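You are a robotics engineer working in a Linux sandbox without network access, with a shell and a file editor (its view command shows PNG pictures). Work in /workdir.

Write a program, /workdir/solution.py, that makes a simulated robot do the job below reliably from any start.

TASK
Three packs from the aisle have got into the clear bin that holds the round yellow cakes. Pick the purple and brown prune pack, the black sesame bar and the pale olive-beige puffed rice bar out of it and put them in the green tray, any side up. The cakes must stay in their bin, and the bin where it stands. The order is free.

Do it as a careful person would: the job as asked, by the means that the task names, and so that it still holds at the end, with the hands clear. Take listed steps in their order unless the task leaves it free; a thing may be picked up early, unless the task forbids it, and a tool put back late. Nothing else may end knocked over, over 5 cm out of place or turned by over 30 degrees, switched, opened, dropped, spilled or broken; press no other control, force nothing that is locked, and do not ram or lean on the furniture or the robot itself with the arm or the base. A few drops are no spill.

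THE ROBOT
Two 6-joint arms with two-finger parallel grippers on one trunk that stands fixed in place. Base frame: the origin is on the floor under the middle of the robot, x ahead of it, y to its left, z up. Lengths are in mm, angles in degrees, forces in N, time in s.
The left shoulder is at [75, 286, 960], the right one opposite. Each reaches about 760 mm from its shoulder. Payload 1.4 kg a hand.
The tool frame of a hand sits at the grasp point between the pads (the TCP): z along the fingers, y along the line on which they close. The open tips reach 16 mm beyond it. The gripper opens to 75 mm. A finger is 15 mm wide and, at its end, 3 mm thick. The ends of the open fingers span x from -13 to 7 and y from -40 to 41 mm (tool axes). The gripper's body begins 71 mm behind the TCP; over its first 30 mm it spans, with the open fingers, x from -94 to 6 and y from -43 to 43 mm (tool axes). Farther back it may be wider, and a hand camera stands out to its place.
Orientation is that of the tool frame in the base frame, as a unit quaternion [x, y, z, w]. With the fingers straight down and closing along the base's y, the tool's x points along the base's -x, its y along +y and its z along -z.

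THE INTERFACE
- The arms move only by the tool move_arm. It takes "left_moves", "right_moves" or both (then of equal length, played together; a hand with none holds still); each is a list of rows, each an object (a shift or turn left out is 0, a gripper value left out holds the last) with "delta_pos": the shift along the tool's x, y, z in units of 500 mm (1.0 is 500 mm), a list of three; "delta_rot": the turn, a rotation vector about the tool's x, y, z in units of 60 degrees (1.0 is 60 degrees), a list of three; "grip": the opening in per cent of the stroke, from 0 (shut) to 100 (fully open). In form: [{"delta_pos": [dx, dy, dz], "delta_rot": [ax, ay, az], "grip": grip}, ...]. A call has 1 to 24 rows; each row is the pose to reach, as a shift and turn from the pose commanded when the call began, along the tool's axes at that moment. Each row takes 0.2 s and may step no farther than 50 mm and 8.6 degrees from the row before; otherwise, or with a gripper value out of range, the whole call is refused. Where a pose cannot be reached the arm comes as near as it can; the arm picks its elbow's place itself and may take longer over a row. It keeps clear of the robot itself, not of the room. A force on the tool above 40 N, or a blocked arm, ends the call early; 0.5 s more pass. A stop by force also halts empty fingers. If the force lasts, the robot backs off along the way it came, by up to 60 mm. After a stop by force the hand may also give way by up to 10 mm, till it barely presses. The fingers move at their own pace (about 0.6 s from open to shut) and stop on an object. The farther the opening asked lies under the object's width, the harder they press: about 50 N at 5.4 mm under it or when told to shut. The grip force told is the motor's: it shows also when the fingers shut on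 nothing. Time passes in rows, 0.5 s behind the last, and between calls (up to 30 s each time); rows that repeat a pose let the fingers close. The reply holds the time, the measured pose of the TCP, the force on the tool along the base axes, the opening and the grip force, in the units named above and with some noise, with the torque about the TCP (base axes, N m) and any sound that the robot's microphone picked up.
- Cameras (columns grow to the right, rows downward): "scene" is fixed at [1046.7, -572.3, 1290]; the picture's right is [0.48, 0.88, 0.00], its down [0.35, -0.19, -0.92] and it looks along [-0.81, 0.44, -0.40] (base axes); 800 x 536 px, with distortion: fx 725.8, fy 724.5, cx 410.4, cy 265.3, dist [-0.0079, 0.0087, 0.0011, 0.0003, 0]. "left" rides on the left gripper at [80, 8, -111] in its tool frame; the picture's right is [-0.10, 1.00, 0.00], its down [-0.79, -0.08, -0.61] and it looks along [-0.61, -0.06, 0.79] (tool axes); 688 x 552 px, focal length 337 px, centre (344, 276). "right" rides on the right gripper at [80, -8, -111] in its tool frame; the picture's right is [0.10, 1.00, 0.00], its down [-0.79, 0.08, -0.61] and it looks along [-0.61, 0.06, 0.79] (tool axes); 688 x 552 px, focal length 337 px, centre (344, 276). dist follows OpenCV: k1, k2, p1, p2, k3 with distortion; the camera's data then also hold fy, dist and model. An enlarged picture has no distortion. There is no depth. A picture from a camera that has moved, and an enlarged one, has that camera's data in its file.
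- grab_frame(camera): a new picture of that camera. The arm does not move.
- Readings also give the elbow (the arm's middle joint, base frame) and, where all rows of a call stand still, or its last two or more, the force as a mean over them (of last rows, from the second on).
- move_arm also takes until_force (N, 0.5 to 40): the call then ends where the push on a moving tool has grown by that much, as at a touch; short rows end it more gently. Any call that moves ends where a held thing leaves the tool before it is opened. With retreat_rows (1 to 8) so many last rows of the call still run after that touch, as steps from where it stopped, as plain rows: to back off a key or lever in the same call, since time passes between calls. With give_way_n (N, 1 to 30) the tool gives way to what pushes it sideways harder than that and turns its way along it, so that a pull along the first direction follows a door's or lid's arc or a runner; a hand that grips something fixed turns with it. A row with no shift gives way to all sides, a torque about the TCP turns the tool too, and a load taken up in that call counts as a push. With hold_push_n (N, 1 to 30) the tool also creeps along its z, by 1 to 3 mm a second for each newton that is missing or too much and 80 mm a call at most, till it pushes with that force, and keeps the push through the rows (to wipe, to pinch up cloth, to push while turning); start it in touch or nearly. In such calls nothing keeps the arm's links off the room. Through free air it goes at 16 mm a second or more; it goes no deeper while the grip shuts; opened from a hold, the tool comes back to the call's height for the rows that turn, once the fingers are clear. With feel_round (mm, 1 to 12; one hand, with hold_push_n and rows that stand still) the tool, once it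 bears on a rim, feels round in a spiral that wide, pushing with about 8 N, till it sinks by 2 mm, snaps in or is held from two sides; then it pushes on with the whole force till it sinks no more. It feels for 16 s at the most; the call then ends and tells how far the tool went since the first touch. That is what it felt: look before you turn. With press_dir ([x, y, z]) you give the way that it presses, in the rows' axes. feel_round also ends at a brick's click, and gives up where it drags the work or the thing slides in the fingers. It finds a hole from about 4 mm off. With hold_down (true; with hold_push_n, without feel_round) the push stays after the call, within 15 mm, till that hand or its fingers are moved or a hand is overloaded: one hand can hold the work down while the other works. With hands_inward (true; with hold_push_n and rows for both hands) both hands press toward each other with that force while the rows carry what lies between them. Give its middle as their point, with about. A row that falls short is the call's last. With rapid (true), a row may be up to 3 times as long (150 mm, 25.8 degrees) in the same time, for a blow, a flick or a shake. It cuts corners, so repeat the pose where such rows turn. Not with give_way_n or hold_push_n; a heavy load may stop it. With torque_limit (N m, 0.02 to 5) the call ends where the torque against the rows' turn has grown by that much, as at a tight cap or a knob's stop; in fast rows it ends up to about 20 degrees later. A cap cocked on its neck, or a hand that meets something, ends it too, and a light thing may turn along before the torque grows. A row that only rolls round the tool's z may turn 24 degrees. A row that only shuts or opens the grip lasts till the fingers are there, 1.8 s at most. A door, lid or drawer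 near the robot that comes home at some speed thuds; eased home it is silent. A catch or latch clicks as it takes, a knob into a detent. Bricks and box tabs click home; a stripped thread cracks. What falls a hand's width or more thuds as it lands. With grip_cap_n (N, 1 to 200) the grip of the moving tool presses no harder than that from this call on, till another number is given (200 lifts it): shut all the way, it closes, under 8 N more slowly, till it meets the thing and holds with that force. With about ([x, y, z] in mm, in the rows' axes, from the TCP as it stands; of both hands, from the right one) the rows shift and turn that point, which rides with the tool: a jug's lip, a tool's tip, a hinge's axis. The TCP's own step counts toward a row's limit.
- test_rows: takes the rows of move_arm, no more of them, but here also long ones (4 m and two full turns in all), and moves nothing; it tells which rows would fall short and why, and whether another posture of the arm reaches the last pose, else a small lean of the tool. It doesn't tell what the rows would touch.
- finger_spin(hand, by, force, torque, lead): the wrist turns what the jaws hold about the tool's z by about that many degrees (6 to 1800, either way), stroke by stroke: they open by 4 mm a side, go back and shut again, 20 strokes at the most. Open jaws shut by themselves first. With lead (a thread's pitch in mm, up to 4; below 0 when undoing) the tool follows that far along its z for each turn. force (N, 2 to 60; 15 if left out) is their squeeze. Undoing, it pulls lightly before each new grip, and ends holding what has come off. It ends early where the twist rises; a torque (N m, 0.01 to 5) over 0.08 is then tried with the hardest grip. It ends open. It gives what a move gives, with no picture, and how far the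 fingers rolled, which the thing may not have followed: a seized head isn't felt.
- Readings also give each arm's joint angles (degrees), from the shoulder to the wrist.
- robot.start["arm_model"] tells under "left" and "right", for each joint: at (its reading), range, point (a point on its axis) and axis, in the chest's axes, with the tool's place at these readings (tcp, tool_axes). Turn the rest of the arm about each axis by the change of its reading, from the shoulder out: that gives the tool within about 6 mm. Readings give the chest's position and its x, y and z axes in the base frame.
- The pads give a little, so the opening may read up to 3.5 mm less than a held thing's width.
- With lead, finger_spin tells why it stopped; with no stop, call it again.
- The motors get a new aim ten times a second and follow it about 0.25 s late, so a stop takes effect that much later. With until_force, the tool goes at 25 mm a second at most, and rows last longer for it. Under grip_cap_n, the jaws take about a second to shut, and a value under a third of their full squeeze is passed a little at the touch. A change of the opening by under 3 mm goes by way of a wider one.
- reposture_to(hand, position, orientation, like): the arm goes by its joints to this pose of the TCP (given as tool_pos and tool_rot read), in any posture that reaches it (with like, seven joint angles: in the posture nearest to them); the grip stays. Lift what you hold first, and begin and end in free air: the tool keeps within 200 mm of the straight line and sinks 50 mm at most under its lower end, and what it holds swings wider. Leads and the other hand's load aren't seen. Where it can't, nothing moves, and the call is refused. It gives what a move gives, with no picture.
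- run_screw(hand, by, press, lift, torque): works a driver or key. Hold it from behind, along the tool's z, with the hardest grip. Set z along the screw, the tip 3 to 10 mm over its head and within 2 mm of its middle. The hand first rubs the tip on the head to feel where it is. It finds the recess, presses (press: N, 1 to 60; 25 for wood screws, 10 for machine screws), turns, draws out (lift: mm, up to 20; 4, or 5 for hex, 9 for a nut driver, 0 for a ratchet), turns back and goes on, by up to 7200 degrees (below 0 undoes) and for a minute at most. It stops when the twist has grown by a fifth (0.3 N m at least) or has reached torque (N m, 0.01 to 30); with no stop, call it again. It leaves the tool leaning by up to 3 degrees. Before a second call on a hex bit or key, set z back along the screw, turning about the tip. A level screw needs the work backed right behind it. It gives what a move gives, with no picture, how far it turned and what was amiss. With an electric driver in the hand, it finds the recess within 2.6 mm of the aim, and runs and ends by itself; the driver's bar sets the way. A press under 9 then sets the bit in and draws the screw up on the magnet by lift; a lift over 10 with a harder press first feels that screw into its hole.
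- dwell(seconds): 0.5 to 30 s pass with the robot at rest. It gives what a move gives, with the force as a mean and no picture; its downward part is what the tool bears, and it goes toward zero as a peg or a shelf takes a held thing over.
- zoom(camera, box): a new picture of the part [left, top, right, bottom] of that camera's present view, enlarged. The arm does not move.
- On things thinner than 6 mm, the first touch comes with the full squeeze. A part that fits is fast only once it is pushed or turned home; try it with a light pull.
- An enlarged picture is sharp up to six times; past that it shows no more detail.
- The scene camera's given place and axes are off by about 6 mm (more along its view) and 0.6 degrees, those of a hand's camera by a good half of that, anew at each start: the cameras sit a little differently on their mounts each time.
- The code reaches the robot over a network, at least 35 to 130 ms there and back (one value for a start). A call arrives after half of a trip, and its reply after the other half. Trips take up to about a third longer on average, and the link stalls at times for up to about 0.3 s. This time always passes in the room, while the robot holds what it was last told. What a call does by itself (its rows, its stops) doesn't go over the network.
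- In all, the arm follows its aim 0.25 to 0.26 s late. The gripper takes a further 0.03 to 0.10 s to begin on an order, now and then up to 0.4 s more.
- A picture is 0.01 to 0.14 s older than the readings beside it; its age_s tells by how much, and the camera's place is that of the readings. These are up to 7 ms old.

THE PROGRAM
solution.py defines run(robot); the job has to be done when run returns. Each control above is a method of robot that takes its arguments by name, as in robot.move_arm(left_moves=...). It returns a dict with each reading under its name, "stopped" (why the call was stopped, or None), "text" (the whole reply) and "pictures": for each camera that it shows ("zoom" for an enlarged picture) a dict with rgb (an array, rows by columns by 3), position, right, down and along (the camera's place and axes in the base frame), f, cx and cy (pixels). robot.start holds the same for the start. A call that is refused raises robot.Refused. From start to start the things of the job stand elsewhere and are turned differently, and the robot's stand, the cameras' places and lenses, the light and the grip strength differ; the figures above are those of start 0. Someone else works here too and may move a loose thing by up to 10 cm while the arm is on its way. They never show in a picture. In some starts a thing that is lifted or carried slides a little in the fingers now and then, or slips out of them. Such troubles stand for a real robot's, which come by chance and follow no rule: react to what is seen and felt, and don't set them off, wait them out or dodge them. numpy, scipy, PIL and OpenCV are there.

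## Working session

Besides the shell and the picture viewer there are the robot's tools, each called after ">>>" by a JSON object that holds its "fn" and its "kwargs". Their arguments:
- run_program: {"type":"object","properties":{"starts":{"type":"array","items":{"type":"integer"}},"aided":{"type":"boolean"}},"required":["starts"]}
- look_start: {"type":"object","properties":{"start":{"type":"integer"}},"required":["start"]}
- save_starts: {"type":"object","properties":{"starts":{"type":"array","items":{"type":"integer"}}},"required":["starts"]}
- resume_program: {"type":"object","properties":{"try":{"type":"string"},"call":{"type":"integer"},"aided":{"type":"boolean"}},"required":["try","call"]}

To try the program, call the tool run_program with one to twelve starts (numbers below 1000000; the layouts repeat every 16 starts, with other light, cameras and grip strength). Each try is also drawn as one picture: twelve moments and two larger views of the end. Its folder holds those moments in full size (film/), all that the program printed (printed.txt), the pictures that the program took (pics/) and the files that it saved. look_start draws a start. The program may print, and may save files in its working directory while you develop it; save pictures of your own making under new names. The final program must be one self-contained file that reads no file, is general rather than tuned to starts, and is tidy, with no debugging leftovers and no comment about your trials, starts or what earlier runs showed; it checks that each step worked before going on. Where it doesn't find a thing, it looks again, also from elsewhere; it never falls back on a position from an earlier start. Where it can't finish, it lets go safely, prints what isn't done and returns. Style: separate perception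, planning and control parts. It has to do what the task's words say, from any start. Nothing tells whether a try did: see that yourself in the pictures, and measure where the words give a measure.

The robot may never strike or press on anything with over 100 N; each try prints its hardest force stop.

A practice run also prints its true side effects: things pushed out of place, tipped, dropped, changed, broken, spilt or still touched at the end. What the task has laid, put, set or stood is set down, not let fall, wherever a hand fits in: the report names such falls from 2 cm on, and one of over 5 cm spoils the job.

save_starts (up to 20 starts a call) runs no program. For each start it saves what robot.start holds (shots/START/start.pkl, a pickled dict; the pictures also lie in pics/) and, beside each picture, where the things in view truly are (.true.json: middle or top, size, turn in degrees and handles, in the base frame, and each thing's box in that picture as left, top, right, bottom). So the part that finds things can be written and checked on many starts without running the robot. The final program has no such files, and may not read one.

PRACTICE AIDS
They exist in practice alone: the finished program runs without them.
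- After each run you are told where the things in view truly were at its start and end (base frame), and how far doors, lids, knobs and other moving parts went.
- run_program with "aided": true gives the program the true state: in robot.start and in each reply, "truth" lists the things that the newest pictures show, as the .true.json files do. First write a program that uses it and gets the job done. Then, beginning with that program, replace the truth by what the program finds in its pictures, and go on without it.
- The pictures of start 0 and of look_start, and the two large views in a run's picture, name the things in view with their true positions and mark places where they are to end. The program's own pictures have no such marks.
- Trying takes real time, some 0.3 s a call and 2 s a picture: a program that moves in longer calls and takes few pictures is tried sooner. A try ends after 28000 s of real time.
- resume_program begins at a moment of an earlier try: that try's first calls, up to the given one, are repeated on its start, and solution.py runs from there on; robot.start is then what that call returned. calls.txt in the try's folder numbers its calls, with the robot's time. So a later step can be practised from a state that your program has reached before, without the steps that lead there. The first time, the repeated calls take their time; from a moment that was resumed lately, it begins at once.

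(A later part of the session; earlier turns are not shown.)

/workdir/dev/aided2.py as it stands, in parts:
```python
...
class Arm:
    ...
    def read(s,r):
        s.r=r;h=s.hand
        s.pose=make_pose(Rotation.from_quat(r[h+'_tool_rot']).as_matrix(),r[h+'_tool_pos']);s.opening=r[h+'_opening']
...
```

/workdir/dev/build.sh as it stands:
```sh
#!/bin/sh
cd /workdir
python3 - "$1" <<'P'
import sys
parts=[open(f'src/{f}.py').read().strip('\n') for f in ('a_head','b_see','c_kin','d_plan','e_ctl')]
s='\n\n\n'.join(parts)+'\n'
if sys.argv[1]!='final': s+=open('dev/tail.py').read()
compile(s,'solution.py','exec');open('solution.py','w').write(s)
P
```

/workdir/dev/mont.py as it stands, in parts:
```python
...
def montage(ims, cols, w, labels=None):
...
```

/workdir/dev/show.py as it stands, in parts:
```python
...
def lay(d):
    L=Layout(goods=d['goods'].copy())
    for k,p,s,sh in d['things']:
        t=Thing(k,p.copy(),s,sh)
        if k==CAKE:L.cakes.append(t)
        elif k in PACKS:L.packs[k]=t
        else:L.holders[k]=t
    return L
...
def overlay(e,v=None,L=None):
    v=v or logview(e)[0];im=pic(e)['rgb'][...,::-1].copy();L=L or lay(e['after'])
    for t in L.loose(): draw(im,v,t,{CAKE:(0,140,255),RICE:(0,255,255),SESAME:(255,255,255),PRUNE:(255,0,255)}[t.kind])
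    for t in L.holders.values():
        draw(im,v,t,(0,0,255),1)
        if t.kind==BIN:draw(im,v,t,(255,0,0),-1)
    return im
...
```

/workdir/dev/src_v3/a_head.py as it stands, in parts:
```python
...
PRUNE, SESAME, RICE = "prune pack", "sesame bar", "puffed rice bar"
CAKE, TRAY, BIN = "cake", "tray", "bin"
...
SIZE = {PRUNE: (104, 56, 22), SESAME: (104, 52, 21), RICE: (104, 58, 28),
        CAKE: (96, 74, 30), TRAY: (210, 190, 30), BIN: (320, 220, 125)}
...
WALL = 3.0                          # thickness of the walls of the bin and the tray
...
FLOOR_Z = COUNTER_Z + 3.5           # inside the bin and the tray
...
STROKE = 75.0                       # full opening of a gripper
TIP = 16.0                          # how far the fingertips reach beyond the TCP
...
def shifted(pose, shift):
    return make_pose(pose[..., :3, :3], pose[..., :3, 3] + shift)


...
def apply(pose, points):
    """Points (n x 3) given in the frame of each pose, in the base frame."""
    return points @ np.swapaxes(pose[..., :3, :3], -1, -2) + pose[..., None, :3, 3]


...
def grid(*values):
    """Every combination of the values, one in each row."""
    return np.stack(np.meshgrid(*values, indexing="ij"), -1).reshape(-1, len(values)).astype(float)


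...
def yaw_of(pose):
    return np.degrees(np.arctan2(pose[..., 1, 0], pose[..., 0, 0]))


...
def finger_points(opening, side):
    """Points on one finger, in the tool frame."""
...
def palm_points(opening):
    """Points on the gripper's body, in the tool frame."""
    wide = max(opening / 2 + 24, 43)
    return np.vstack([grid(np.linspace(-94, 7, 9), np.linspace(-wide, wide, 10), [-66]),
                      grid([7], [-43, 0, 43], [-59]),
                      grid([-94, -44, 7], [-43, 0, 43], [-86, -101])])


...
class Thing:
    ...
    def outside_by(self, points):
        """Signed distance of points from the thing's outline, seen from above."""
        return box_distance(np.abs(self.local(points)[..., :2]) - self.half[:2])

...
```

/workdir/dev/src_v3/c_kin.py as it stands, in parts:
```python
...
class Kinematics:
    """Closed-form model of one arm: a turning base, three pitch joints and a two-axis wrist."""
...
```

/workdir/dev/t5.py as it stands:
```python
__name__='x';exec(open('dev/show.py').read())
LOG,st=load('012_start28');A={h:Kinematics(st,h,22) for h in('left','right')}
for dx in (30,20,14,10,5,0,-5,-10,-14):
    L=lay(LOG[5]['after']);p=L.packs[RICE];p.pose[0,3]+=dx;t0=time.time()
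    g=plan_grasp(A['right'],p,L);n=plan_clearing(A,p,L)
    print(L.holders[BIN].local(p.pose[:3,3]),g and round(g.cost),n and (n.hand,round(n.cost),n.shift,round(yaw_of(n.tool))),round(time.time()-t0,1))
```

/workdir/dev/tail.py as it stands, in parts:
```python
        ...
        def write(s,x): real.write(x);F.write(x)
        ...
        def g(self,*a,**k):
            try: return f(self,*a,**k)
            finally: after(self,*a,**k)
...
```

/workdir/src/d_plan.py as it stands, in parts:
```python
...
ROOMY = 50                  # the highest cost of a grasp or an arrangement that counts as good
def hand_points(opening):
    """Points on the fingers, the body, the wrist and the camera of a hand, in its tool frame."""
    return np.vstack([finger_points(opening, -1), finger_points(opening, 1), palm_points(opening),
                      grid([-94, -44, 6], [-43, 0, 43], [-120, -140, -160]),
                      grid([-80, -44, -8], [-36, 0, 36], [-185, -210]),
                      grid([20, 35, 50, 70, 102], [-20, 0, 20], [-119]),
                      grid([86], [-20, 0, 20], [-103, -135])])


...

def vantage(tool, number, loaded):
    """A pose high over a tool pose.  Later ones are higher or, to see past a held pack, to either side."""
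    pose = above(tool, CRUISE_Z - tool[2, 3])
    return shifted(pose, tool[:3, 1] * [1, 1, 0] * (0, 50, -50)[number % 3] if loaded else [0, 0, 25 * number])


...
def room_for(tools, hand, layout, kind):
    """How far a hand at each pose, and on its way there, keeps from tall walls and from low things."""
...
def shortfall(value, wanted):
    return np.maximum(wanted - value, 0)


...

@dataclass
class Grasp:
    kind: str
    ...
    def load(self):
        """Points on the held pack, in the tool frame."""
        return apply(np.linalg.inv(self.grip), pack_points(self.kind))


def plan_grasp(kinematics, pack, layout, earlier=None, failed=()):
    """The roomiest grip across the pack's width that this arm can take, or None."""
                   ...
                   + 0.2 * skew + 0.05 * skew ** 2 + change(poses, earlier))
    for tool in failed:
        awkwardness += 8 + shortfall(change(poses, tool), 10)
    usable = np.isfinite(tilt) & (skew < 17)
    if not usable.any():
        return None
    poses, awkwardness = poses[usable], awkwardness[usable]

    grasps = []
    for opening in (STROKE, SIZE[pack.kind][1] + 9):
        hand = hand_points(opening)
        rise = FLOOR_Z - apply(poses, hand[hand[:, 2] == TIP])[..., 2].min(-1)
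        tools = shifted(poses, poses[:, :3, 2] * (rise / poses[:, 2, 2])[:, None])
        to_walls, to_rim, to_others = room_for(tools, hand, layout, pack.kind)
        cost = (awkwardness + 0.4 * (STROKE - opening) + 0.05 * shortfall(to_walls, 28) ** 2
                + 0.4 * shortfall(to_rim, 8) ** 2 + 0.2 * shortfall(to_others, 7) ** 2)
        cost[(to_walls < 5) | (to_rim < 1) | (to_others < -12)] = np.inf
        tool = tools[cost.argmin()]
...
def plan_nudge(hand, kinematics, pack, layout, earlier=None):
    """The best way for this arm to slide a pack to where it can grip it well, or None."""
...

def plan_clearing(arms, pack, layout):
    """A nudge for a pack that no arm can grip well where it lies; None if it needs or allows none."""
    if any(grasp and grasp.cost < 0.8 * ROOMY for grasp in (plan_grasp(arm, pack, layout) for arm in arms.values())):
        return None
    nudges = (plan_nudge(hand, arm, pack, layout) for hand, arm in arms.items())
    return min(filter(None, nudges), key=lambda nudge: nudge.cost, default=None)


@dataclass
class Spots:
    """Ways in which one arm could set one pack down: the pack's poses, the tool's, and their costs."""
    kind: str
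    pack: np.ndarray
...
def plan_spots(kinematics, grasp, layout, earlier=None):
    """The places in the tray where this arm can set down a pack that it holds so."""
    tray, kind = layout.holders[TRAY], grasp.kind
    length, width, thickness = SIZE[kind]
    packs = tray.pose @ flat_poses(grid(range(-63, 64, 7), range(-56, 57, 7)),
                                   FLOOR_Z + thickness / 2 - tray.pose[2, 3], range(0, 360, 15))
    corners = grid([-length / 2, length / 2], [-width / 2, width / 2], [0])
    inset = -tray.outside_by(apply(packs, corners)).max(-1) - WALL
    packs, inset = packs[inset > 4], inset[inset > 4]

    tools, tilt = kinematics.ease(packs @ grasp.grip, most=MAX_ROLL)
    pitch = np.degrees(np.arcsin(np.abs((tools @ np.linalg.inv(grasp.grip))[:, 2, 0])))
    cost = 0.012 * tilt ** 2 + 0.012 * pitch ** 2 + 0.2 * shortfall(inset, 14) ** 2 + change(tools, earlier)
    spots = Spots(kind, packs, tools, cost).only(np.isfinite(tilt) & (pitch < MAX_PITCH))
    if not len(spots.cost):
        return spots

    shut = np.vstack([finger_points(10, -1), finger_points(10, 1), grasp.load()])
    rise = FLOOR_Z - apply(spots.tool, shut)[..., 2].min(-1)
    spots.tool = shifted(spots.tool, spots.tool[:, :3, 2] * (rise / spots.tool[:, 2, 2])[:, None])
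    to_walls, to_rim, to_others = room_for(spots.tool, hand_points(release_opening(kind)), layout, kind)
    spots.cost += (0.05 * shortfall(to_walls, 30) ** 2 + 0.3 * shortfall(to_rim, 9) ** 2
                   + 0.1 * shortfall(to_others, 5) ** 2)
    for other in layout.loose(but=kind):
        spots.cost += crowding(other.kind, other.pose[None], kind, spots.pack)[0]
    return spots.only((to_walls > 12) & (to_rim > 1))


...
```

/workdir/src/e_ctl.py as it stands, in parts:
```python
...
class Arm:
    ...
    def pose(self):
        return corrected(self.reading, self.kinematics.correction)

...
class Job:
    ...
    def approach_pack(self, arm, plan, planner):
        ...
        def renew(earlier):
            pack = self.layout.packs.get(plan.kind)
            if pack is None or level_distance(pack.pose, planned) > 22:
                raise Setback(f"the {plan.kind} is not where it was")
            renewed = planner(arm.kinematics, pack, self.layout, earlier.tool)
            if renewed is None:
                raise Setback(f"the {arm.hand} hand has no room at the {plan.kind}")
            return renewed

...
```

View /workdir/pics/m.jpg

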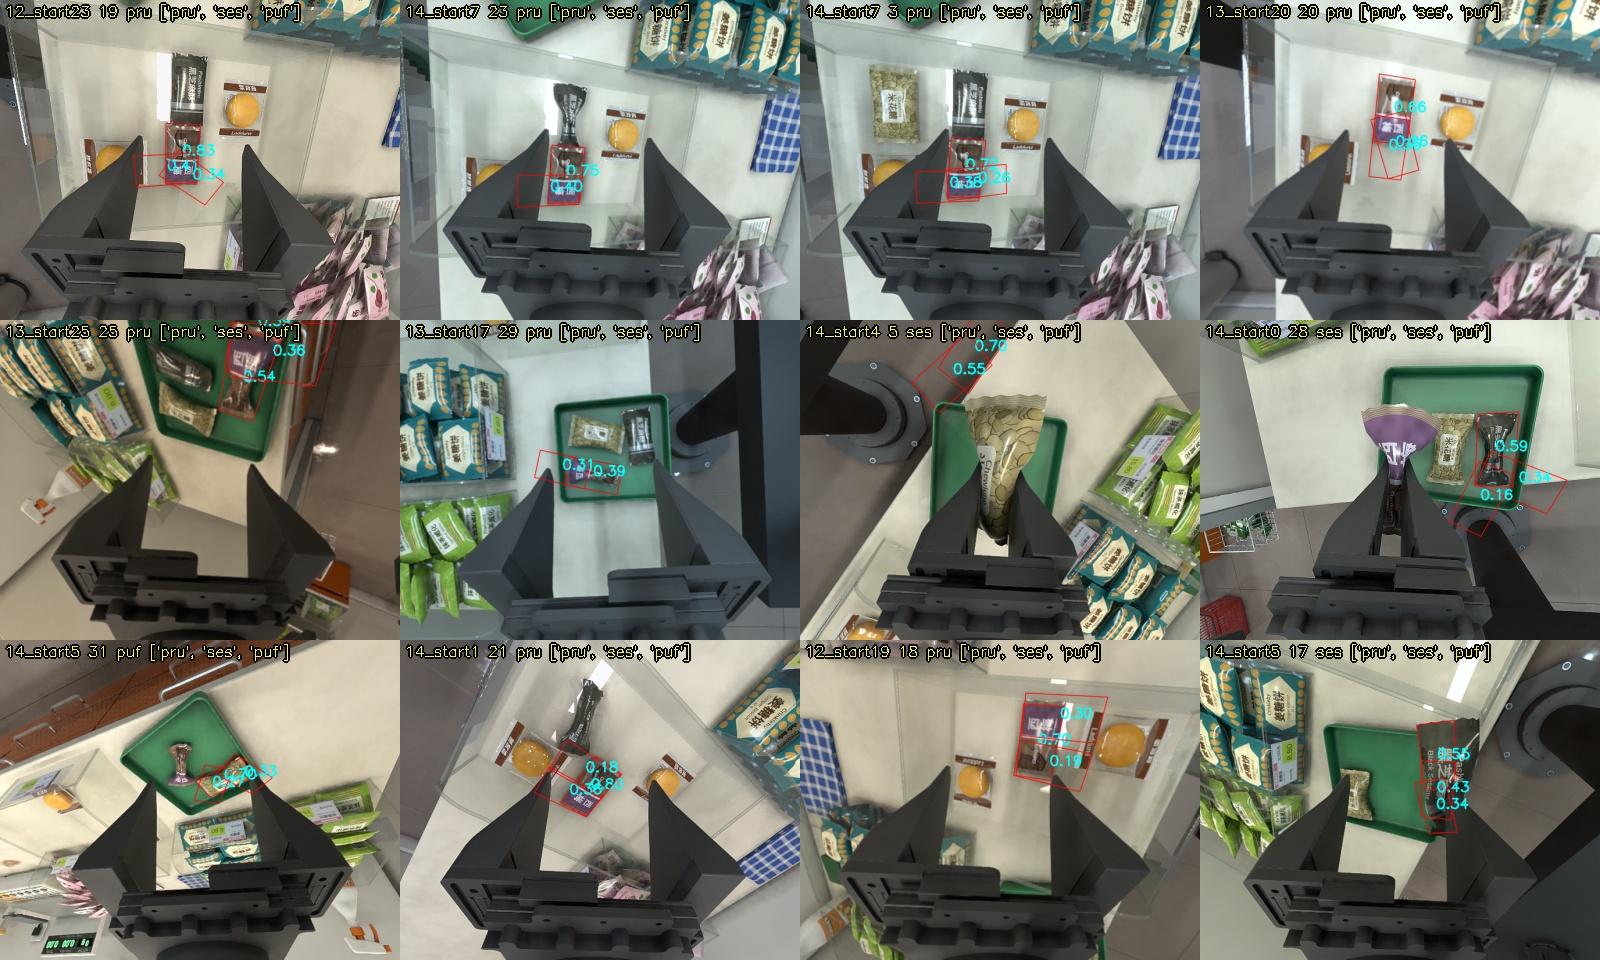

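```bash
cd /workdir; export OMP_NUM_THREADS=1 OPENBLAS_NUM_THREADS=1; python3 - <<'P'
p='src/d_plan.py';s=open(p).read()
old='''    """Points on the fingers, the body, the wrist and the camera of a hand, in its tool frame."""
    return np.vstack([finger_points(opening, -1), finger_points(opening, 1), palm_points(opening),
'''
new='''    """Points on the fingers, the body, the way of the closing tips, the wrist and the camera of a hand."""
    return np.vstack([finger_points(opening, -1), finger_points(opening, 1), palm_points(opening),
                      grid([-10, 7], np.arange(-opening / 2, opening / 2, WALL + 1), [TIP]),
'''
assert old in s;s=s.replace(old,new)
old=s[s.index("def plan_clearing"):s.index("@dataclass\nclass Spots")]
new='''def plan_clearing(arms, pack, layout):
    """A nudge for a pack that no arm can grip well where it lies; None if none is needed or helps."""
    grasps = (plan_grasp(arm, pack, layout) for arm in arms.values())
    cost_now = min((grasp.cost for grasp in grasps if grasp), default=np.inf)
    if cost_now < 0.8 * ROOMY:
        return None
    nudges = (plan_nudge(hand, arm, pack, layout) for hand, arm in arms.items())
    helpful = [nudge for nudge in nudges if nudge and nudge.cost < cost_now - 15]
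    return min(helpful, key=lambda nudge: nudge.cost, default=None)


'''
s=s.replace(old,new);open(p,'w').write(s)
P
dev/build.sh; python3 dev/t5.py; cat > dev/t9.py <<'P'
__name__='x';exec(open('dev/show.py').read())
for d,i,k in [('014_start2',27,PRUNE),('014_start3',9,RICE),('014_start3',35,RICE),('014_start6',24,RICE),('014_start6',28,RICE)]:
    LOG,st=load(d);A={h:Kinematics(st,h,22) for h in('left','right')}
    L=lay(LOG[i]['after']);p=L.packs.get(k)
    if not p: print(d,i,'missing');continue
    n=plan_clearing(A,p,L)
    print(d,i,p.xy,round(yaw_of(p.pose)),L.holders[TRAY].outside_by(p.pose[:3,3]),[(g:=plan_grasp(a,p,L)) and round(g.cost) for a in A.values()],n and (n.hand,round(n.cost),n.shift))
P
python3 dev/t9.py; python3 - <<'P'
__name__='x';exec(open('dev/show.py').read())
ims=[];lab=[]
for d,i in [('014_start2',27),('014_start2',30),('014_start3',9),('014_start3',35),('014_start3',37),('014_start7',34),('014_start5',17),('014_start5',18)]:
    ims.append(overlay(load(d)[0][i]));lab.append(f'{d} {i}')
cv2.imwrite('pics/m.jpg',montage(ims,4,400,lab))
P
```

```text
[-86.65  42.91 -45.  ] 15 None 1.7
[-96.65  43.05 -45.  ] 26 None 1.7
[-102.65   43.13  -45.  ] 33 None 1.7
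[-106.65   43.18  -45.  ] 37 None 1.7
[-111.65   43.25  -45.  ] 48 ('right', 14, array([44.99,  0.97,  0.  ]), 151) 7.5
[-116.65   43.32  -45.  ] None ('right', 15, array([44.99,  0.97,  0.  ]), 150) 7.5
[-121.65   43.39  -45.  ] None ('right', 20, array([44.99,  0.97,  0.  ]), -179) 7.7
[-126.65   43.45  -45.  ] None ('right', 29, array([44.99,  0.97,  0.  ]), 180) 7.8
[-130.65   43.51  -45.  ] None ('right', 38, array([44.99,  0.97,  0.  ]), 180) 5.7
014_start2 27 [482.63  18.78] -8 30.089267043498438 [None, None] ('left', 65, array([-23.9 , -26.99,   0.  ]))
014_start3 9 [468.25  57.94] 6 32.86733213058619 [None, None] None
014_start3 35 [443.2   75.69] 19 28.668119952366 [None, None] ('left', 55, array([ 28.68, -21.86,   0.  ]))
014_start6 24 [497.32 -75.67] 45 107.62788066193929 [None, 51] None
014_start6 28 [452.62 -69.78] 54 94.39561688005276 [None, 64] None
```

View /workdir/pics/m.jpg

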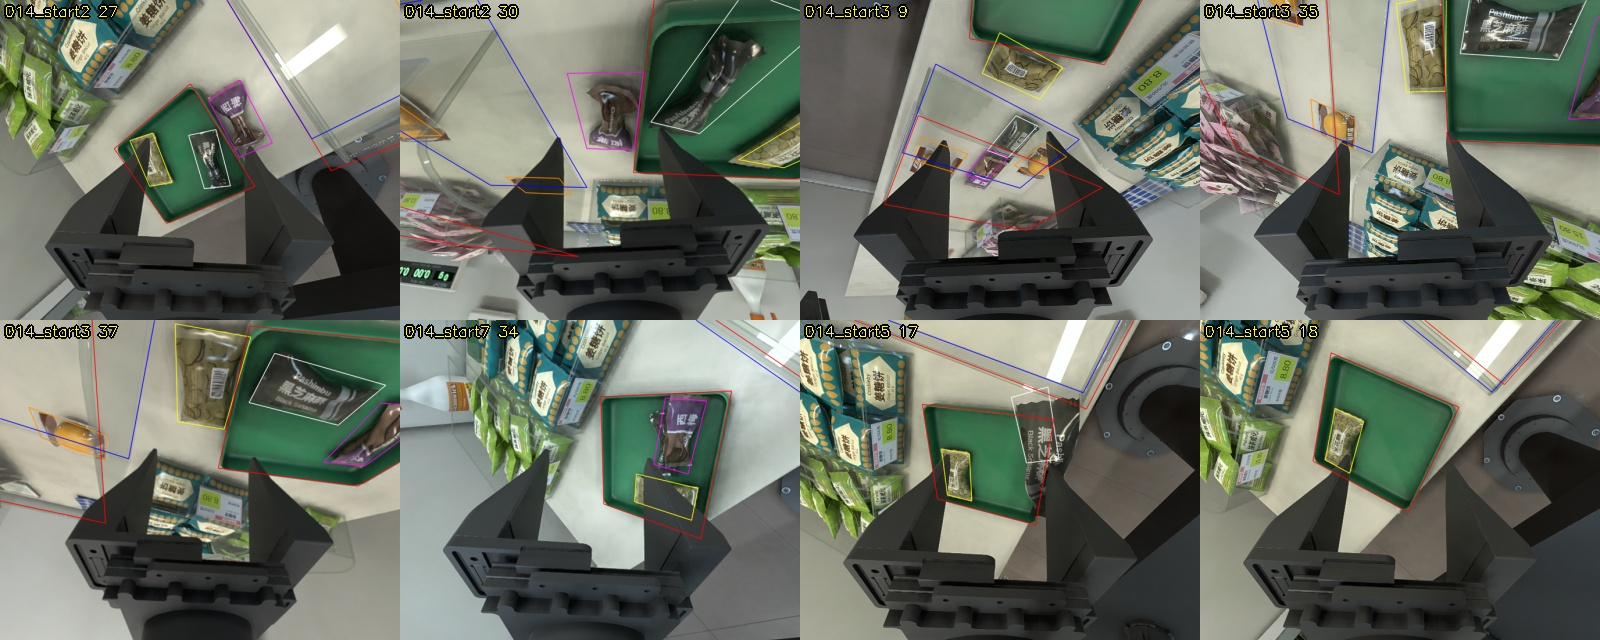

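```bash
cd /workdir; export OMP_NUM_THREADS=1 OPENBLAS_NUM_THREADS=1; python3 - <<'P'
p='src/d_plan.py';s=open(p).read()
old=s[s.index("    grasps = []\n    for opening in"):s.index("@dataclass\nclass Nudge")]
new='''    best, width = None, SIZE[pack.kind][1]
    for opening, risk in ((STROKE, 0), (width + 9, 4), (width - 12, 40)):
        least = best.cost if best else np.inf
        if least <= risk:
            break
        hand = hand_points(opening)
        tools = grounded(poses, hand[hand[:, 2] == TIP])
        to_walls, to_rim, to_others = room_for(tools, hand, layout, pack.kind)
        cost = (awkwardness + risk + 0.05 * shortfall(to_walls, 28) ** 2
                + 0.4 * shortfall(to_rim, 8) ** 2 + 0.2 * shortfall(to_others, 7) ** 2)
        cost[(to_walls < 5) | (to_rim < 1) | (to_others < -12)] = np.inf
        if cost.min() < least:
            tool = tools[cost.argmin()]
            best = Grasp(pack.kind, tool, np.linalg.inv(pack.pose) @ tool, opening, cost.min())
    return best


'''
s=s.replace(old,new)
old='''    rise = FLOOR_Z - apply(spots.tool, shut)[..., 2].min(-1)
    spots.tool = shifted(spots.tool, spots.tool[:, :3, 2] * (rise / spots.tool[:, 2, 2])[:, None])
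'''
assert old in s
s=s.replace(old,"    spots.tool = grounded(spots.tool, shut)\n")
s=s.replace('''def vantage(''','''def grounded(tools, points):
    """Tool poses moved along their fingers till the lowest of the points touches the floor."""
    rise = FLOOR_Z - apply(tools, points)[..., 2].min(-1)
    return shifted(tools, tools[:, :3, 2] * (rise / tools[:, 2, 2])[:, None])


def vantage(''')
open(p,'w').write(s)
P
dev/build.sh; python3 dev/t5.py; python3 dev/t9.py
```

```text
[-86.65  42.91 -45.  ] 16 None 1.9
[-96.65  43.05 -45.  ] 27 None 1.9
[-102.65   43.13  -45.  ] 33 None 1.8
[-106.65   43.18  -45.  ] 38 None 1.8
[-111.65   43.25  -45.  ] 49 ('right', 14, array([44.99,  0.97,  0.  ]), 151) 9.5
[-116.65   43.32  -45.  ] 78 ('right', 15, array([44.99,  0.97,  0.  ]), 150) 9.0
[-121.65   43.39  -45.  ] 87 ('right', 20, array([44.99,  0.97,  0.  ]), -179) 9.7
[-126.65   43.45  -45.  ] None ('right', 29, array([44.99,  0.97,  0.  ]), 180) 9.9
[-130.65   43.51  -45.  ] None ('right', 39, array([44.99,  0.97,  0.  ]), 180) 7.2
014_start2 27 [482.63  18.78] -8 30.089267043498438 [66, 74] None
014_start3 9 [468.25  57.94] 6 32.86733213058619 [56, 68] None
014_start3 35 [443.2   75.69] 19 28.668119952366 [76, None] ('left', 56, array([ 28.68, -21.86,   0.  ]))
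014_start6 24 [497.32 -75.67] 45 107.62788066193929 [98, 51] None
014_start6 28 [452.62 -69.78] 54 94.39561688005276 [None, 64] None
```

```bash
cd /workdir; python3 - <<'P'
p='src/e_ctl.py';s=open(p).read()
old="            if renewed is None:\n"
assert old in s
s=s.replace(old,"            if renewed is None or renewed.cost > max(plan.cost + 25, 1.2 * ROOMY):\n")
open(p,'w').write(s)
P
dev/build.sh
```

```text
(no output)
```

>>> {"fn": "run_program", "kwargs": {"starts": [32,33,34,35,36,37,38,39,40,41,42,43]}}

```text
start 32: the program ran to its end; ended at 331 s after 169 calls; force stops 0; side effects: none; picture: runs/015_start32/film.png
truly, at the start (base frame, mm): prune pack middle [565.0, -210.0, 815.0], turned -90.0 degrees; returns tray middle [456.0, 112.0, 815.0], turned 76.0 degrees; sesame bar middle [569.0, -106.0, 814.0], turned -90.0 degrees; puffed rice bar middle [465.0, -115.0, 818.0], turned -90.0 degrees; egg cake pack middle [460.0, -220.0, 819.0], turned 0.0 degrees; egg yolk cake bin middle [549.0, -160.0, 862.0], turned -90.0 degrees; egg cake pack middle [660.0, -130.0, 819.0], turned -90.0 degrees
truly, at the end (base frame, mm): prune pack middle [414.0, 57.0, 815.0]; returns tray middle [459.0, 112.0, 815.0], turned 77.0 degrees; sesame bar middle [440.0, 114.0, 816.0]; puffed rice bar middle [452.0, 173.0, 818.0]; egg cake pack middle [460.0, -220.0, 819.0], turned 0.0 degrees; egg yolk cake bin middle [549.0, -160.0, 862.0], turned -90.0 degrees; matcha wafer pack middle [685.0, 381.0, 830.0], turned -89.0 degrees; matcha wafer pack middle [706.0, 374.0, 869.0], turned -96.0 degrees; bayberry sachet middle [690.0, -462.0, 849.0], turned 173.0 degrees; bayberry sachet middle [716.0, -351.0, 880.0], turned 61.0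 degrees; matcha wafer pack middle [690.0, 275.0, 831.0], turned -89.0 degrees
Setback: the prune pack is not where it was
t=331 calls=169 looks=32

start 33: the program ran to its end; ended at 298 s after 157 calls; force stops 0; side effects: none; picture: runs/015_start33/film.png
truly, at the start (base frame, mm): prune pack middle [515.0, -210.0, 815.0], turned -90.0 degrees; returns tray middle [401.0, 153.0, 815.0], turned 0.0 degrees; sesame bar middle [519.0, -106.0, 814.0], turned -90.0 degrees; puffed rice bar middle [415.0, -115.0, 818.0], turned -90.0 degrees; egg cake pack middle [410.0, -220.0, 819.0], turned 0.0 degrees; egg yolk cake bin middle [499.0, -160.0, 862.0], turned -90.0 degrees; ginger biscuit pack middle [639.0, 34.0, 834.0], turned -91.0 degrees; ginger biscuit pack middle [656.0, 139.0, 878.0], turned -88.0 degrees; ginger biscuit pack middle [641.0, 140.0, 833.0], turned -91.0 degrees; bayberry sachet middle [640.0, -462.0, 849.0], turned 173.0 degrees; egg cake pack middle [610.0, -130.0, 819.0], turned -90.0 degrees
truly, at the end (base frame, mm): prune pack middle [350.0, 134.0, 814.0]; returns tray middle [404.0, 154.0, 815.0], turned 0.0 degrees; sesame bar middle [443.0, 120.0, 815.0]; puffed rice bar middle [442.0, 192.0, 818.0]; egg cake pack middle [410.0, -220.0, 819.0], turned 0.0 degrees; egg yolk cake bin middle [499.0, -160.0, 862.0], turned -90.0 degrees; matcha wafer pack middle [635.0, 381.0, 830.0], turned -89.0 degrees; matcha wafer pack middle [656.0, 374.0, 869.0], turned -96.0 degrees; bayberry sachet middle [666.0, -351.0, 880.0], turned 61.0 degrees; matcha wafer pack middle [640.0, 275.0, 831.0], turned -89.0 degrees; bayberry sachet middle [663.0, -366.0, 846.0], turned -149.0 degrees; matcha wafer pack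 middle [671.0, 381.0, 831.0], turned -89.0 degrees; bayberry sachet middle [669.0, -348.0, 813.0], turned 68.0 degrees; matcha wafer pack middle [674.0, 274.0, 831.0], turned -89.0 degrees; top middle bench drawer middle [536.0, -470.0, 657.0], slid to 0.0 (shut 0.0, open 400.0); egg cake pack middle [610.0, -130.0, 819.0], turned -90.0 degrees
truly, parts that move: top middle bench drawer slides from 0 (shut) to 400 (open) mm: 0 at the start, 0 to 0 on the way, 0 at the end
t=298 calls=157 looks=27

start 34: the program ran to its end; ended at 343 s after 193 calls; force stops 0; side effects: none; picture: runs/015_start34/film.png
truly, at the start (base frame, mm): prune pack middle [565.0, -210.0, 815.0], turned -90.0 degrees; returns tray middle [485.0, 160.0, 815.0], turned -94.0 degrees; sesame bar middle [569.0, -106.0, 814.0], turned -90.0 degrees; puffed rice bar middle [465.0, -115.0, 818.0], turned -90.0 degrees; egg cake pack middle [460.0, -220.0, 819.0], turned 0.0 degrees; egg yolk cake bin middle [549.0, -160.0, 862.0], turned -90.0 degrees
truly, at the end (base frame, mm): prune pack middle [460.0, 107.0, 817.0]; returns tray middle [486.0, 159.0, 815.0], turned -94.0 degrees; sesame bar middle [454.0, 198.0, 815.0]; puffed rice bar middle [541.0, 190.0, 817.0]; egg cake pack middle [460.0, -220.0, 819.0], turned 0.0 degrees; egg yolk cake bin middle [549.0, -160.0, 862.0], turned -90.0 degrees; matcha wafer pack middle [685.0, 381.0, 830.0], turned -89.0 degrees; bayberry sachet middle [690.0, -462.0, 849.0], turned 173.0 degrees; matcha wafer pack middle [706.0, 374.0, 869.0], turned -96.0 degrees; bayberry sachet middle [716.0, -351.0, 880.0], turned 61.0 degrees
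truly, parts that move: top left bench drawer slides from 0 (shut) to 400 (open) mm: 0 at the start, 0 to 0 on the way, 0 at the end
t=342 calls=193 looks=32

start 35: the program ran to its end; ended at 332 s after 198 calls; force stops 0; side effects: none; picture: runs/015_start35/film.png
truly, at the start (base frame, mm): prune pack middle [515.0, -160.0, 815.0], turned -90.0 degrees; returns tray middle [424.0, 196.0, 815.0], turned -70.0 degrees; sesame bar middle [519.0, -56.0, 814.0], turned -90.0 degrees; puffed rice bar middle [415.0, -65.0, 818.0], turned -90.0 degrees; egg cake pack middle [410.0, -170.0, 819.0], turned 0.0 degrees; egg yolk cake bin middle [499.0, -110.0, 862.0], turned -90.0 degrees; egg cake pack middle [610.0, -80.0, 819.0], turned -90.0 degrees; ginger biscuit pack middle [639.0, 84.0, 834.0], turned -91.0 degrees; bayberry sachet middle [666.0, -301.0, 880.0], turned 61.0 degrees; ginger biscuit pack middle [656.0, 189.0, 878.0], turned -88.0 degrees; ginger biscuit pack middle [641.0, 190.0, 833.0], turned -91.0 degrees; bayberry sachet middle [689.0, -284.0, 897.0], turned -92.0 degrees; bayberry sachet middle [663.0, -316.0, 846.0], turned -149.0 degrees
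truly, at the end (base frame, mm): prune pack middle [463.0, 175.0, 816.0]; returns tray middle [420.0, 192.0, 815.0], turned -71.0 degrees; sesame bar middle [396.0, 150.0, 814.0]; puffed rice bar middle [393.0, 242.0, 816.0]; egg cake pack middle [410.0, -170.0, 819.0], turned 0.0 degrees; egg yolk cake bin middle [499.0, -110.0, 862.0], turned -90.0 degrees; bayberry sachet middle [640.0, -412.0, 849.0], turned 173.0 degrees; matcha wafer pack middle [635.0, 431.0, 830.0], turned -89.0 degrees; matcha wafer pack middle [640.0, 325.0, 831.0], turned -89.0 degrees; matcha wafer pack middle [656.0, 424.0, 869.0], turned -96.0 degrees; bayberry sachet middle [666.0, -301.0, 880.0], turned 61.0 degrees; bayberry sachet middle [653.0, -417.0, 825.0], turned -91.0 degrees; bayberry sachet middle [663.0, -316.0, 846.0], turned -149.0 degrees; bayberry sachet middle [689.0, -284.0, 897.0], turned -92.0 degrees; matcha wafer pack middle [674.0, 324.0, 831.0], turned -89.0 degrees; matcha wafer pack middle [671.0, 431.0, 831.0], turned -89.0 degrees
t=332 calls=198 looks=35

start 36: the program ran to its end; ended at 403 s after 214 calls; force stops 0; side effects: none; picture: runs/015_start36/film.png
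truly, at the start (base frame, mm): prune pack middle [515.0, -210.0, 815.0], turned -90.0 degrees; returns tray middle [429.0, 147.0, 815.0], turned -150.0 degrees; sesame bar middle [519.0, -106.0, 814.0], turned -90.0 degrees; puffed rice bar middle [415.0, -115.0, 818.0], turned -90.0 degrees; egg cake pack middle [410.0, -220.0, 819.0], turned 0.0 degrees; egg yolk cake bin middle [499.0, -160.0, 862.0], turned -90.0 degrees; egg cake pack middle [610.0, -130.0, 819.0], turned -90.0 degrees; bayberry sachet middle [666.0, -351.0, 880.0], turned 61.0 degrees; bayberry sachet middle [689.0, -334.0, 897.0], turned -92.0 degrees; bayberry sachet middle [663.0, -366.0, 846.0], turned -149.0 degrees; bayberry sachet middle [669.0, -348.0, 813.0], turned 68.0 degrees; ginger biscuit pack middle [656.0, 139.0, 878.0], turned -88.0 degrees; ginger biscuit pack middle [639.0, 34.0, 834.0], turned -91.0 degrees; ginger biscuit pack middle [641.0, 140.0, 833.0], turned -91.0 degrees; bayberry sachet middle [701.0, -349.0, 858.0], turned 82.0 degrees; bayberry sachet middle [640.0, -462.0, 849.0], turned 173.0 degrees
truly, at the end (base frame, mm): prune pack middle [377.0, 117.0, 816.0]; returns tray middle [429.0, 148.0, 815.0], turned -150.0 degrees; sesame bar middle [431.0, 155.0, 816.0]; puffed rice bar middle [496.0, 163.0, 818.0]; egg cake pack middle [410.0, -220.0, 819.0], turned 0.0 degrees; egg yolk cake bin middle [499.0, -160.0, 862.0], turned -90.0 degrees; matcha wafer pack middle [635.0, 381.0, 830.0], turned -89.0 degrees; matcha wafer pack middle [656.0, 374.0, 869.0], turned -96.0 degrees; bayberry sachet middle [666.0, -351.0, 880.0], turned 61.0 degrees; bayberry sachet middle [663.0, -366.0, 846.0], turned -149.0 degrees; matcha wafer pack middle [640.0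, 275.0, 831.0], turned -89.0 degrees; bayberry sachet middle [689.0, -334.0, 897.0], turned -92.0 degrees; bayberry sachet middle [653.0, -467.0, 825.0], turned -91.0 degrees; matcha wafer pack middle [671.0, 381.0, 831.0], turned -89.0 degrees; bayberry sachet middle [669.0, -348.0, 813.0], turned 68.0 degrees; matcha wafer pack middle [674.0, 274.0, 831.0], turned -89.0 degrees
Setback: the puffed rice bar is not where it was
t=403 calls=214 looks=40

start 37: the program ran to its end; ended at 329 s after 176 calls; force stops 0; side effects: none; picture: runs/015_start37/film.png
truly, at the start (base frame, mm): prune pack middle [515.0, -160.0, 815.0], turned -90.0 degrees; returns tray middle [437.0, 153.0, 815.0], turned -165.0 degrees; sesame bar middle [519.0, -56.0, 814.0], turned -90.0 degrees; puffed rice bar middle [415.0, -65.0, 818.0], turned -90.0 degrees; egg cake pack middle [410.0, -170.0, 819.0], turned 0.0 degrees; egg yolk cake bin middle [499.0, -110.0, 862.0], turned -90.0 degrees; egg cake pack middle [610.0, -80.0, 819.0], turned -90.0 degrees; bayberry sachet middle [666.0, -301.0, 880.0], turned 61.0 degrees; ginger biscuit pack middle [639.0, 84.0, 834.0], turned -91.0 degrees; ginger biscuit pack middle [656.0, 189.0, 878.0], turned -88.0 degrees; bayberry sachet middle [689.0, -284.0, 897.0], turned -92.0 degrees; ginger biscuit pack middle [641.0, 190.0, 833.0], turned -91.0 degrees; bayberry sachet middle [663.0, -316.0, 846.0], turned -149.0 degrees
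truly, at the end (base frame, mm): prune pack middle [410.0, 115.0, 815.0]; returns tray middle [437.0, 153.0, 815.0], turned -165.0 degrees; sesame bar middle [407.0, 180.0, 814.0]; puffed rice bar middle [504.0, 147.0, 818.0]; egg cake pack middle [410.0, -170.0, 819.0], turned 0.0 degrees; egg yolk cake bin middle [499.0, -110.0, 862.0], turned -90.0 degrees; bayberry sachet middle [640.0, -412.0, 849.0], turned 173.0 degrees; matcha wafer pack middle [635.0, 431.0, 830.0], turned -89.0 degrees; matcha wafer pack middle [656.0, 424.0, 869.0], turned -96.0 degrees; matcha wafer pack middle [640.0, 325.0, 831.0], turned -89.0 degrees; bayberry sachet middle [666.0, -301.0, 880.0], turned 61.0 degrees; bayberry sachet middle [653.0, -417.0, 825.0], turned -91.0 degrees; bayberry sachet middle [663.0, -316.0, 846.0], turned -149.0 degrees; matcha wafer pack middle [671.0, 431.0, 831.0], turned -89.0 degrees; bayberry sachet middle [689.0, -284.0, 897.0], turned -92.0 degrees; matcha wafer pack middle [674.0, 324.0, 831.0], turned -89.0 degrees
Setback: the puffed rice bar is not between the fingers
Setback: the prune pack is not where it was
t=329 calls=176 looks=35

start 38: the program ran to its end; ended at 339 s after 205 calls; force stops 0; side effects: none; picture: runs/015_start38/film.png
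truly, at the start (base frame, mm): prune pack middle [565.0, -160.0, 815.0], turned -90.0 degrees; returns tray middle [517.0, 148.0, 815.0], turned 103.0 degrees; sesame bar middle [569.0, -56.0, 814.0], turned -90.0 degrees; puffed rice bar middle [465.0, -65.0, 818.0], turned -90.0 degrees; egg cake pack middle [460.0, -170.0, 819.0], turned 0.0 degrees; egg yolk cake bin middle [549.0, -110.0, 862.0], turned -90.0 degrees
truly, at the end (base frame, mm): prune pack middle [521.0, 110.0, 815.0]; returns tray middle [517.0, 144.0, 815.0], turned 103.0 degrees; sesame bar middle [472.0, 202.0, 816.0]; puffed rice bar middle [568.0, 185.0, 817.0]; egg cake pack middle [460.0, -170.0, 819.0], turned 0.0 degrees; egg yolk cake bin middle [549.0, -110.0, 862.0], turned -90.0 degrees; bayberry sachet middle [690.0, -412.0, 849.0], turned 173.0 degrees; matcha wafer pack middle [685.0, 431.0, 830.0], turned -89.0 degrees; matcha wafer pack middle [706.0, 424.0, 869.0], turned -96.0 degrees; matcha wafer pack middle [690.0, 325.0, 831.0], turned -89.0 degrees
truly, parts that move: top left bench drawer slides from 0 (shut) to 400 (open) mm: 0 at the start, 0 to 0 on the way, 0 at the end
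t=339 calls=205 looks=39

start 39: the program ran to its end; ended at 365 s after 199 calls; force stops 0; side effects: none; picture: runs/015_start39/film.png
truly, at the start (base frame, mm): prune pack middle [565.0, -210.0, 815.0], turned -90.0 degrees; returns tray middle [499.0, 125.0, 815.0], turned 126.0 degrees; sesame bar middle [569.0, -106.0, 814.0], turned -90.0 degrees; puffed rice bar middle [465.0, -115.0, 818.0], turned -90.0 degrees; egg cake pack middle [460.0, -220.0, 819.0], turned 0.0 degrees; egg yolk cake bin middle [549.0, -160.0, 862.0], turned -90.0 degrees
truly, at the end (base frame, mm): prune pack middle [505.0, 174.0, 815.0]; returns tray middle [498.0, 131.0, 815.0], turned 126.0 degrees; sesame bar middle [438.0, 134.0, 815.0]; puffed rice bar middle [517.0, 69.0, 816.0]; egg cake pack middle [460.0, -220.0, 819.0], turned 0.0 degrees; egg yolk cake bin middle [549.0, -160.0, 862.0], turned -90.0 degrees; matcha wafer pack middle [685.0, 381.0, 830.0], turned -89.0 degrees; bayberry sachet middle [690.0, -462.0, 849.0], turned 173.0 degrees; matcha wafer pack middle [706.0, 374.0, 869.0], turned -96.0 degrees; bayberry sachet middle [716.0, -351.0, 880.0], turned 61.0 degrees
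truly, parts that move: top left bench drawer slides from 0 (shut) to 400 (open) mm: 0 at the start, 0 to 0 on the way, 0 at the end
t=365 calls=199 looks=37

start 40: the program ran to its end; ended at 327 s after 169 calls; force stops 0; side effects: none; picture: runs/015_start40/film.png
truly, at the start (base frame, mm): prune pack middle [565.0, -210.0, 815.0], turned -90.0 degrees; returns tray middle [475.0, 82.0, 815.0], turned 170.0 degrees; sesame bar middle [569.0, -106.0, 814.0], turned -90.0 degrees; puffed rice bar middle [465.0, -115.0, 818.0], turned -90.0 degrees; egg cake pack middle [460.0, -220.0, 819.0], turned 0.0 degrees; egg yolk cake bin middle [549.0, -160.0, 862.0], turned -90.0 degrees; matcha wafer pack middle [690.0, 275.0, 831.0], turned -89.0 degrees; matcha wafer pack middle [685.0, 381.0, 830.0], turned -89.0 degrees; matcha wafer pack middle [706.0, 374.0, 869.0], turned -96.0 degrees; egg cake pack middle [660.0, -130.0, 819.0], turned -90.0 degrees
truly, at the end (base frame, mm): prune pack middle [504.0, 44.0, 816.0]; returns tray middle [475.0, 82.0, 815.0], turned 170.0 degrees; sesame bar middle [419.0, 74.0, 815.0]; puffed rice bar middle [517.0, 109.0, 818.0]; egg cake pack middle [460.0, -220.0, 819.0], turned 0.0 degrees; egg yolk cake bin middle [549.0, -160.0, 862.0], turned -90.0 degrees; matcha wafer pack middle [685.0, 381.0, 830.0], turned -89.0 degrees; matcha wafer pack middle [706.0, 374.0, 869.0], turned -96.0 degrees; bayberry sachet middle [716.0, -351.0, 880.0], turned 61.0 degrees; matcha wafer pack middle [690.0, 275.0, 831.0], turned -89.0 degrees
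truly, parts that move: top left bench drawer slides from 0 (shut) to 400 (open) mm: 0 at the start, 0 to 0 on the way, 0 at the end
Setback: the prune pack is not where it was
t=327 calls=169 looks=30

start 41: the program ran to its end; ended at 289 s after 157 calls; force stops 0; side effects: none; picture: runs/015_start41/film.png
truly, at the start (base frame, mm): prune pack middle [565.0, -210.0, 815.0], turned -90.0 degrees; returns tray middle [483.0, 108.0, 815.0], turned 170.0 degrees; sesame bar middle [569.0, -106.0, 814.0], turned -90.0 degrees; puffed rice bar middle [465.0, -115.0, 818.0], turned -90.0 degrees; egg cake pack middle [460.0, -220.0, 819.0], turned 0.0 degrees; egg yolk cake bin middle [549.0, -160.0, 862.0], turned -90.0 degrees
truly, at the end (base frame, mm): prune pack middle [527.0, 142.0, 816.0]; returns tray middle [486.0, 109.0, 815.0], turned 171.0 degrees; sesame bar middle [434.0, 92.0, 814.0]; puffed rice bar middle [509.0, 70.0, 818.0]; egg cake pack middle [460.0, -220.0, 819.0], turned 0.0 degrees; egg yolk cake bin middle [549.0, -160.0, 862.0], turned -90.0 degrees; matcha wafer pack middle [685.0, 381.0, 830.0], turned -89.0 degrees; matcha wafer pack middle [706.0, 374.0, 869.0], turned -96.0 degrees; bayberry sachet middle [716.0, -351.0, 880.0], turned 61.0 degrees; matcha wafer pack middle [690.0, 275.0, 831.0], turned -89.0 degrees
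truly, parts that move: top left bench drawer slides from 0 (shut) to 400 (open) mm: 0 at the start, 0 to 0 on the way, 0 at the end
t=289 calls=157 looks=26

start 42: the program ran to its end; ended at 358 s after 201 calls; force stops 0; side effects: none; picture: runs/015_start42/film.png
truly, at the start (base frame, mm): prune pack middle [565.0, -160.0, 815.0], turned -90.0 degrees; returns tray middle [470.0, 124.0, 815.0], turned 93.0 degrees; sesame bar middle [569.0, -56.0, 814.0], turned -90.0 degrees; puffed rice bar middle [465.0, -65.0, 818.0], turned -90.0 degrees; egg cake pack middle [460.0, -170.0, 819.0], turned 0.0 degrees; egg yolk cake bin middle [549.0, -110.0, 862.0], turned -90.0 degrees
truly, at the end (base frame, mm): prune pack middle [482.0, 156.0, 816.0]; returns tray middle [471.0, 116.0, 815.0], turned 93.0 degrees; sesame bar middle [422.0, 81.0, 814.0]; puffed rice bar middle [501.0, 75.0, 818.0]; egg cake pack middle [460.0, -170.0, 819.0], turned 0.0 degrees; egg yolk cake bin middle [549.0, -110.0, 862.0], turned -90.0 degrees; bayberry sachet middle [690.0, -412.0, 849.0], turned 173.0 degrees; matcha wafer pack middle [685.0, 431.0, 830.0], turned -89.0 degrees; matcha wafer pack middle [690.0, 325.0, 831.0], turned -89.0 degrees; matcha wafer pack middle [706.0, 424.0, 869.0], turned -96.0 degrees; bayberry sachet middle [716.0, -301.0, 880.0], turned 61.0 degrees
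truly, parts that move: top left bench drawer slides from 0 (shut) to 400 (open) mm: 0 at the start, 0 to 0 on the way, 0 at the end
t=358 calls=201 looks=35

start 43: the program ran to its end; ended at 434 s after 236 calls; force stops 0; side effects: none; picture: runs/015_start43/film.png
truly, at the start (base frame, mm): prune pack middle [515.0, -160.0, 815.0], turned -90.0 degrees; returns tray middle [435.0, 196.0, 815.0], turned 119.0 degrees; sesame bar middle [519.0, -56.0, 814.0], turned -90.0 degrees; puffed rice bar middle [415.0, -65.0, 818.0], turned -90.0 degrees; egg cake pack middle [410.0, -170.0, 819.0], turned 0.0 degrees; egg yolk cake bin middle [499.0, -110.0, 862.0], turned -90.0 degrees; egg cake pack middle [610.0, -80.0, 819.0], turned -90.0 degrees; bayberry sachet middle [666.0, -301.0, 880.0], turned 61.0 degrees; bayberry sachet middle [689.0, -284.0, 897.0], turned -92.0 degrees; ginger biscuit pack middle [639.0, 84.0, 834.0], turned -91.0 degrees; bayberry sachet middle [663.0, -316.0, 846.0], turned -149.0 degrees; ginger biscuit pack middle [656.0, 189.0, 878.0], turned -88.0 degrees; ginger biscuit pack middle [641.0, 190.0, 833.0], turned -91.0 degrees
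truly, at the end (base frame, mm): prune pack middle [384.0, 186.0, 816.0]; returns tray middle [435.0, 196.0, 815.0], turned 119.0 degrees; sesame bar middle [424.0, 216.0, 815.0]; puffed rice bar middle [430.0, 124.0, 815.0]; egg cake pack middle [410.0, -170.0, 819.0], turned 0.0 degrees; egg yolk cake bin middle [499.0, -110.0, 862.0], turned -90.0 degrees; bayberry sachet middle [640.0, -412.0, 849.0], turned 173.0 degrees; matcha wafer pack middle [635.0, 431.0, 830.0], turned -89.0 degrees; matcha wafer pack middle [656.0, 424.0, 869.0], turned -96.0 degrees; matcha wafer pack middle [640.0, 325.0, 831.0], turned -89.0 degrees; bayberry sachet middle [666.0, -301.0, 880.0], turned 61.0 degrees; bayberry sachet middle [653.0, -417.0, 825.0], turned -91.0 degrees; bayberry sachet middle [663.0, -316.0, 846.0], turned -149.0 degrees; bayberry sachet middle [689.0, -284.0, 897.0], turned -92.0 degrees; matcha wafer pack middle [671.0, 431.0, 831.0], turned -89.0 degrees; matcha wafer pack middle [674.0, 324.0, 831.0], turned -89.0 degrees
truly, parts that move: top middle bench drawer slides from 0 (shut) to 400 (open) mm: 0 at the start, 0 to 0 on the way, 0 at the end
Setback: the puffed rice bar is not where it was
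t=434 calls=236 looks=46
```

```bash
cd /workdir; export OMP_NUM_THREADS=1 OPENBLAS_NUM_THREADS=1; cat > dev/ends.py <<'P'
__name__='x';exec(open('dev/show.py').read())
ims=[];lab=[]
for d in sorted(glob.glob(f'runs/{sys.argv[1]}_*')):
    ims.append(overlay(load(d[5:])[0][-1]));lab.append(d[5:])
cv2.imwrite('pics/m.jpg',montage(ims,4,400,lab))
P
python3 dev/ends.py 015; for s in 36 37 38 43; do echo == $s; grep  "MOVE\|Setback\|INJ\|LOOK\|!!" runs/015_start$s/out.txt | awk '/^LOOK/{printf " %s%s",$2,($6=="UNSIGHTED"?"u":"");next}{printf "\n%s :",$0}'; echo; done; ls runs/015_start37 runs/015_start37/pics | head -30
```

```text
== 36
 0 1
MOVE right puffed rice bar grasp 22 op 67 spot 23 [373 114] 2 : 2 3 4
Setback: the puffed rice bar is not where it was : 5
MOVE nudge right puffed rice bar 13 [45 -4 0] : 6 7 8 9
MOVE right puffed rice bar grasp 25 op 75.0 spot 23 [369 120] 2 : 10 11 12 13 14 15 16
MOVE left puffed rice bar grasp 5 op 67 spot 16 [479 183] 2 : 17 18 19 20 21 22 23
MOVE right sesame bar grasp 4 op 75.0 spot 8 [373 114] 1 : 24 25 26 27 28 29 30
MOVE right prune pack grasp 4 op 75.0 spot 4 [389 99] 0 : 31 32 33 34 35 36 37 38 39
== 37
 0 1
MOVE left puffed rice bar grasp 31 op 75.0 spot 22 [486 185] 2 : 2 3 4
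Setback: the puffed rice bar is not between the fingers : 5
MOVE left puffed rice bar grasp 44 op 75.0 spot 29 [505 131] 2 : 6 7 8 9 10 11 12
MOVE right sesame bar grasp 5 op 75.0 spot 19 [411 104] 1 : 13 14 15 16 17 18 19
MOVE right prune pack grasp 3 op 75.0 spot 11 [411 104] 0 : 20 21 22 23
Setback: the prune pack is not where it was : 24
MOVE right prune pack grasp 22 op 75.0 spot 9 [412 97] 0 : 25 26 27 28 29 30 31 32 33 34
== 38
 0 1
MOVE right sesame bar grasp 9 op 75.0 spot 11 [512 119] 0 : 2 3 4 5 6 7 8 9 10 11 12
MOVE left sesame bar grasp 6 op 75.0 spot 78 [483 206] 2 : 13 14 15 16 17 18 19 20
MOVE left puffed rice bar grasp 44 op 67 spot 28 [570 206] 1 : 21 22 23 24 25 26 27 28 29
MOVE right prune pack grasp 19 op 75.0 spot 5 [512 119] 0 : 30 31 32 33 34 35 36 37 38
== 43
 0 1
MOVE left puffed rice bar grasp 31 op 75.0 spot 30 [448 134] 2 : 2 3 4
Setback: the puffed rice bar is not where it was : 5
MOVE nudge right puffed rice bar 19 [45 -2 0] : 6 7 8 9 10 11
MOVE left puffed rice bar grasp 38 op 75.0 spot 17 [448 134] 2 : 12 13 14 15 16 17 18
MOVE left puffed rice bar grasp 16 op 67 spot 17 [448 134] 2 : 19 20 21 22 23 24 25
MOVE right sesame bar grasp 11 op 75.0 spot 7 [403 213] 0 : 26 27 28 29 30 31 32 33 34
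MOVE right prune pack grasp 4 op 75.0 spot 49 [387 198] 0 : 35 36 37 38
      !! ['the right forearm leant on something, up to 4 N'] :
      !! ['the right forearm leant on something, up to 6 N'] :
      !! ['the right forearm leant on something, up to 6 N'] : 39 40 41 42 43 44 45
runs/015_start37:
calls.txt
film
film.png
log.pkl
out.txt
pics
printed.txt
solution.py
x024.jpg
x042.jpg
x084.jpg
x137.jpg

runs/015_start37/pics:
000_left.json
000_left.png
000_right.json
000_right.png
000_scene.json
000_scene.png
004_right.json
004_right.png
011_left.json
011_left.png
015_left.json
015_left.png
019_left.json
019_left.png
022_left.json
```

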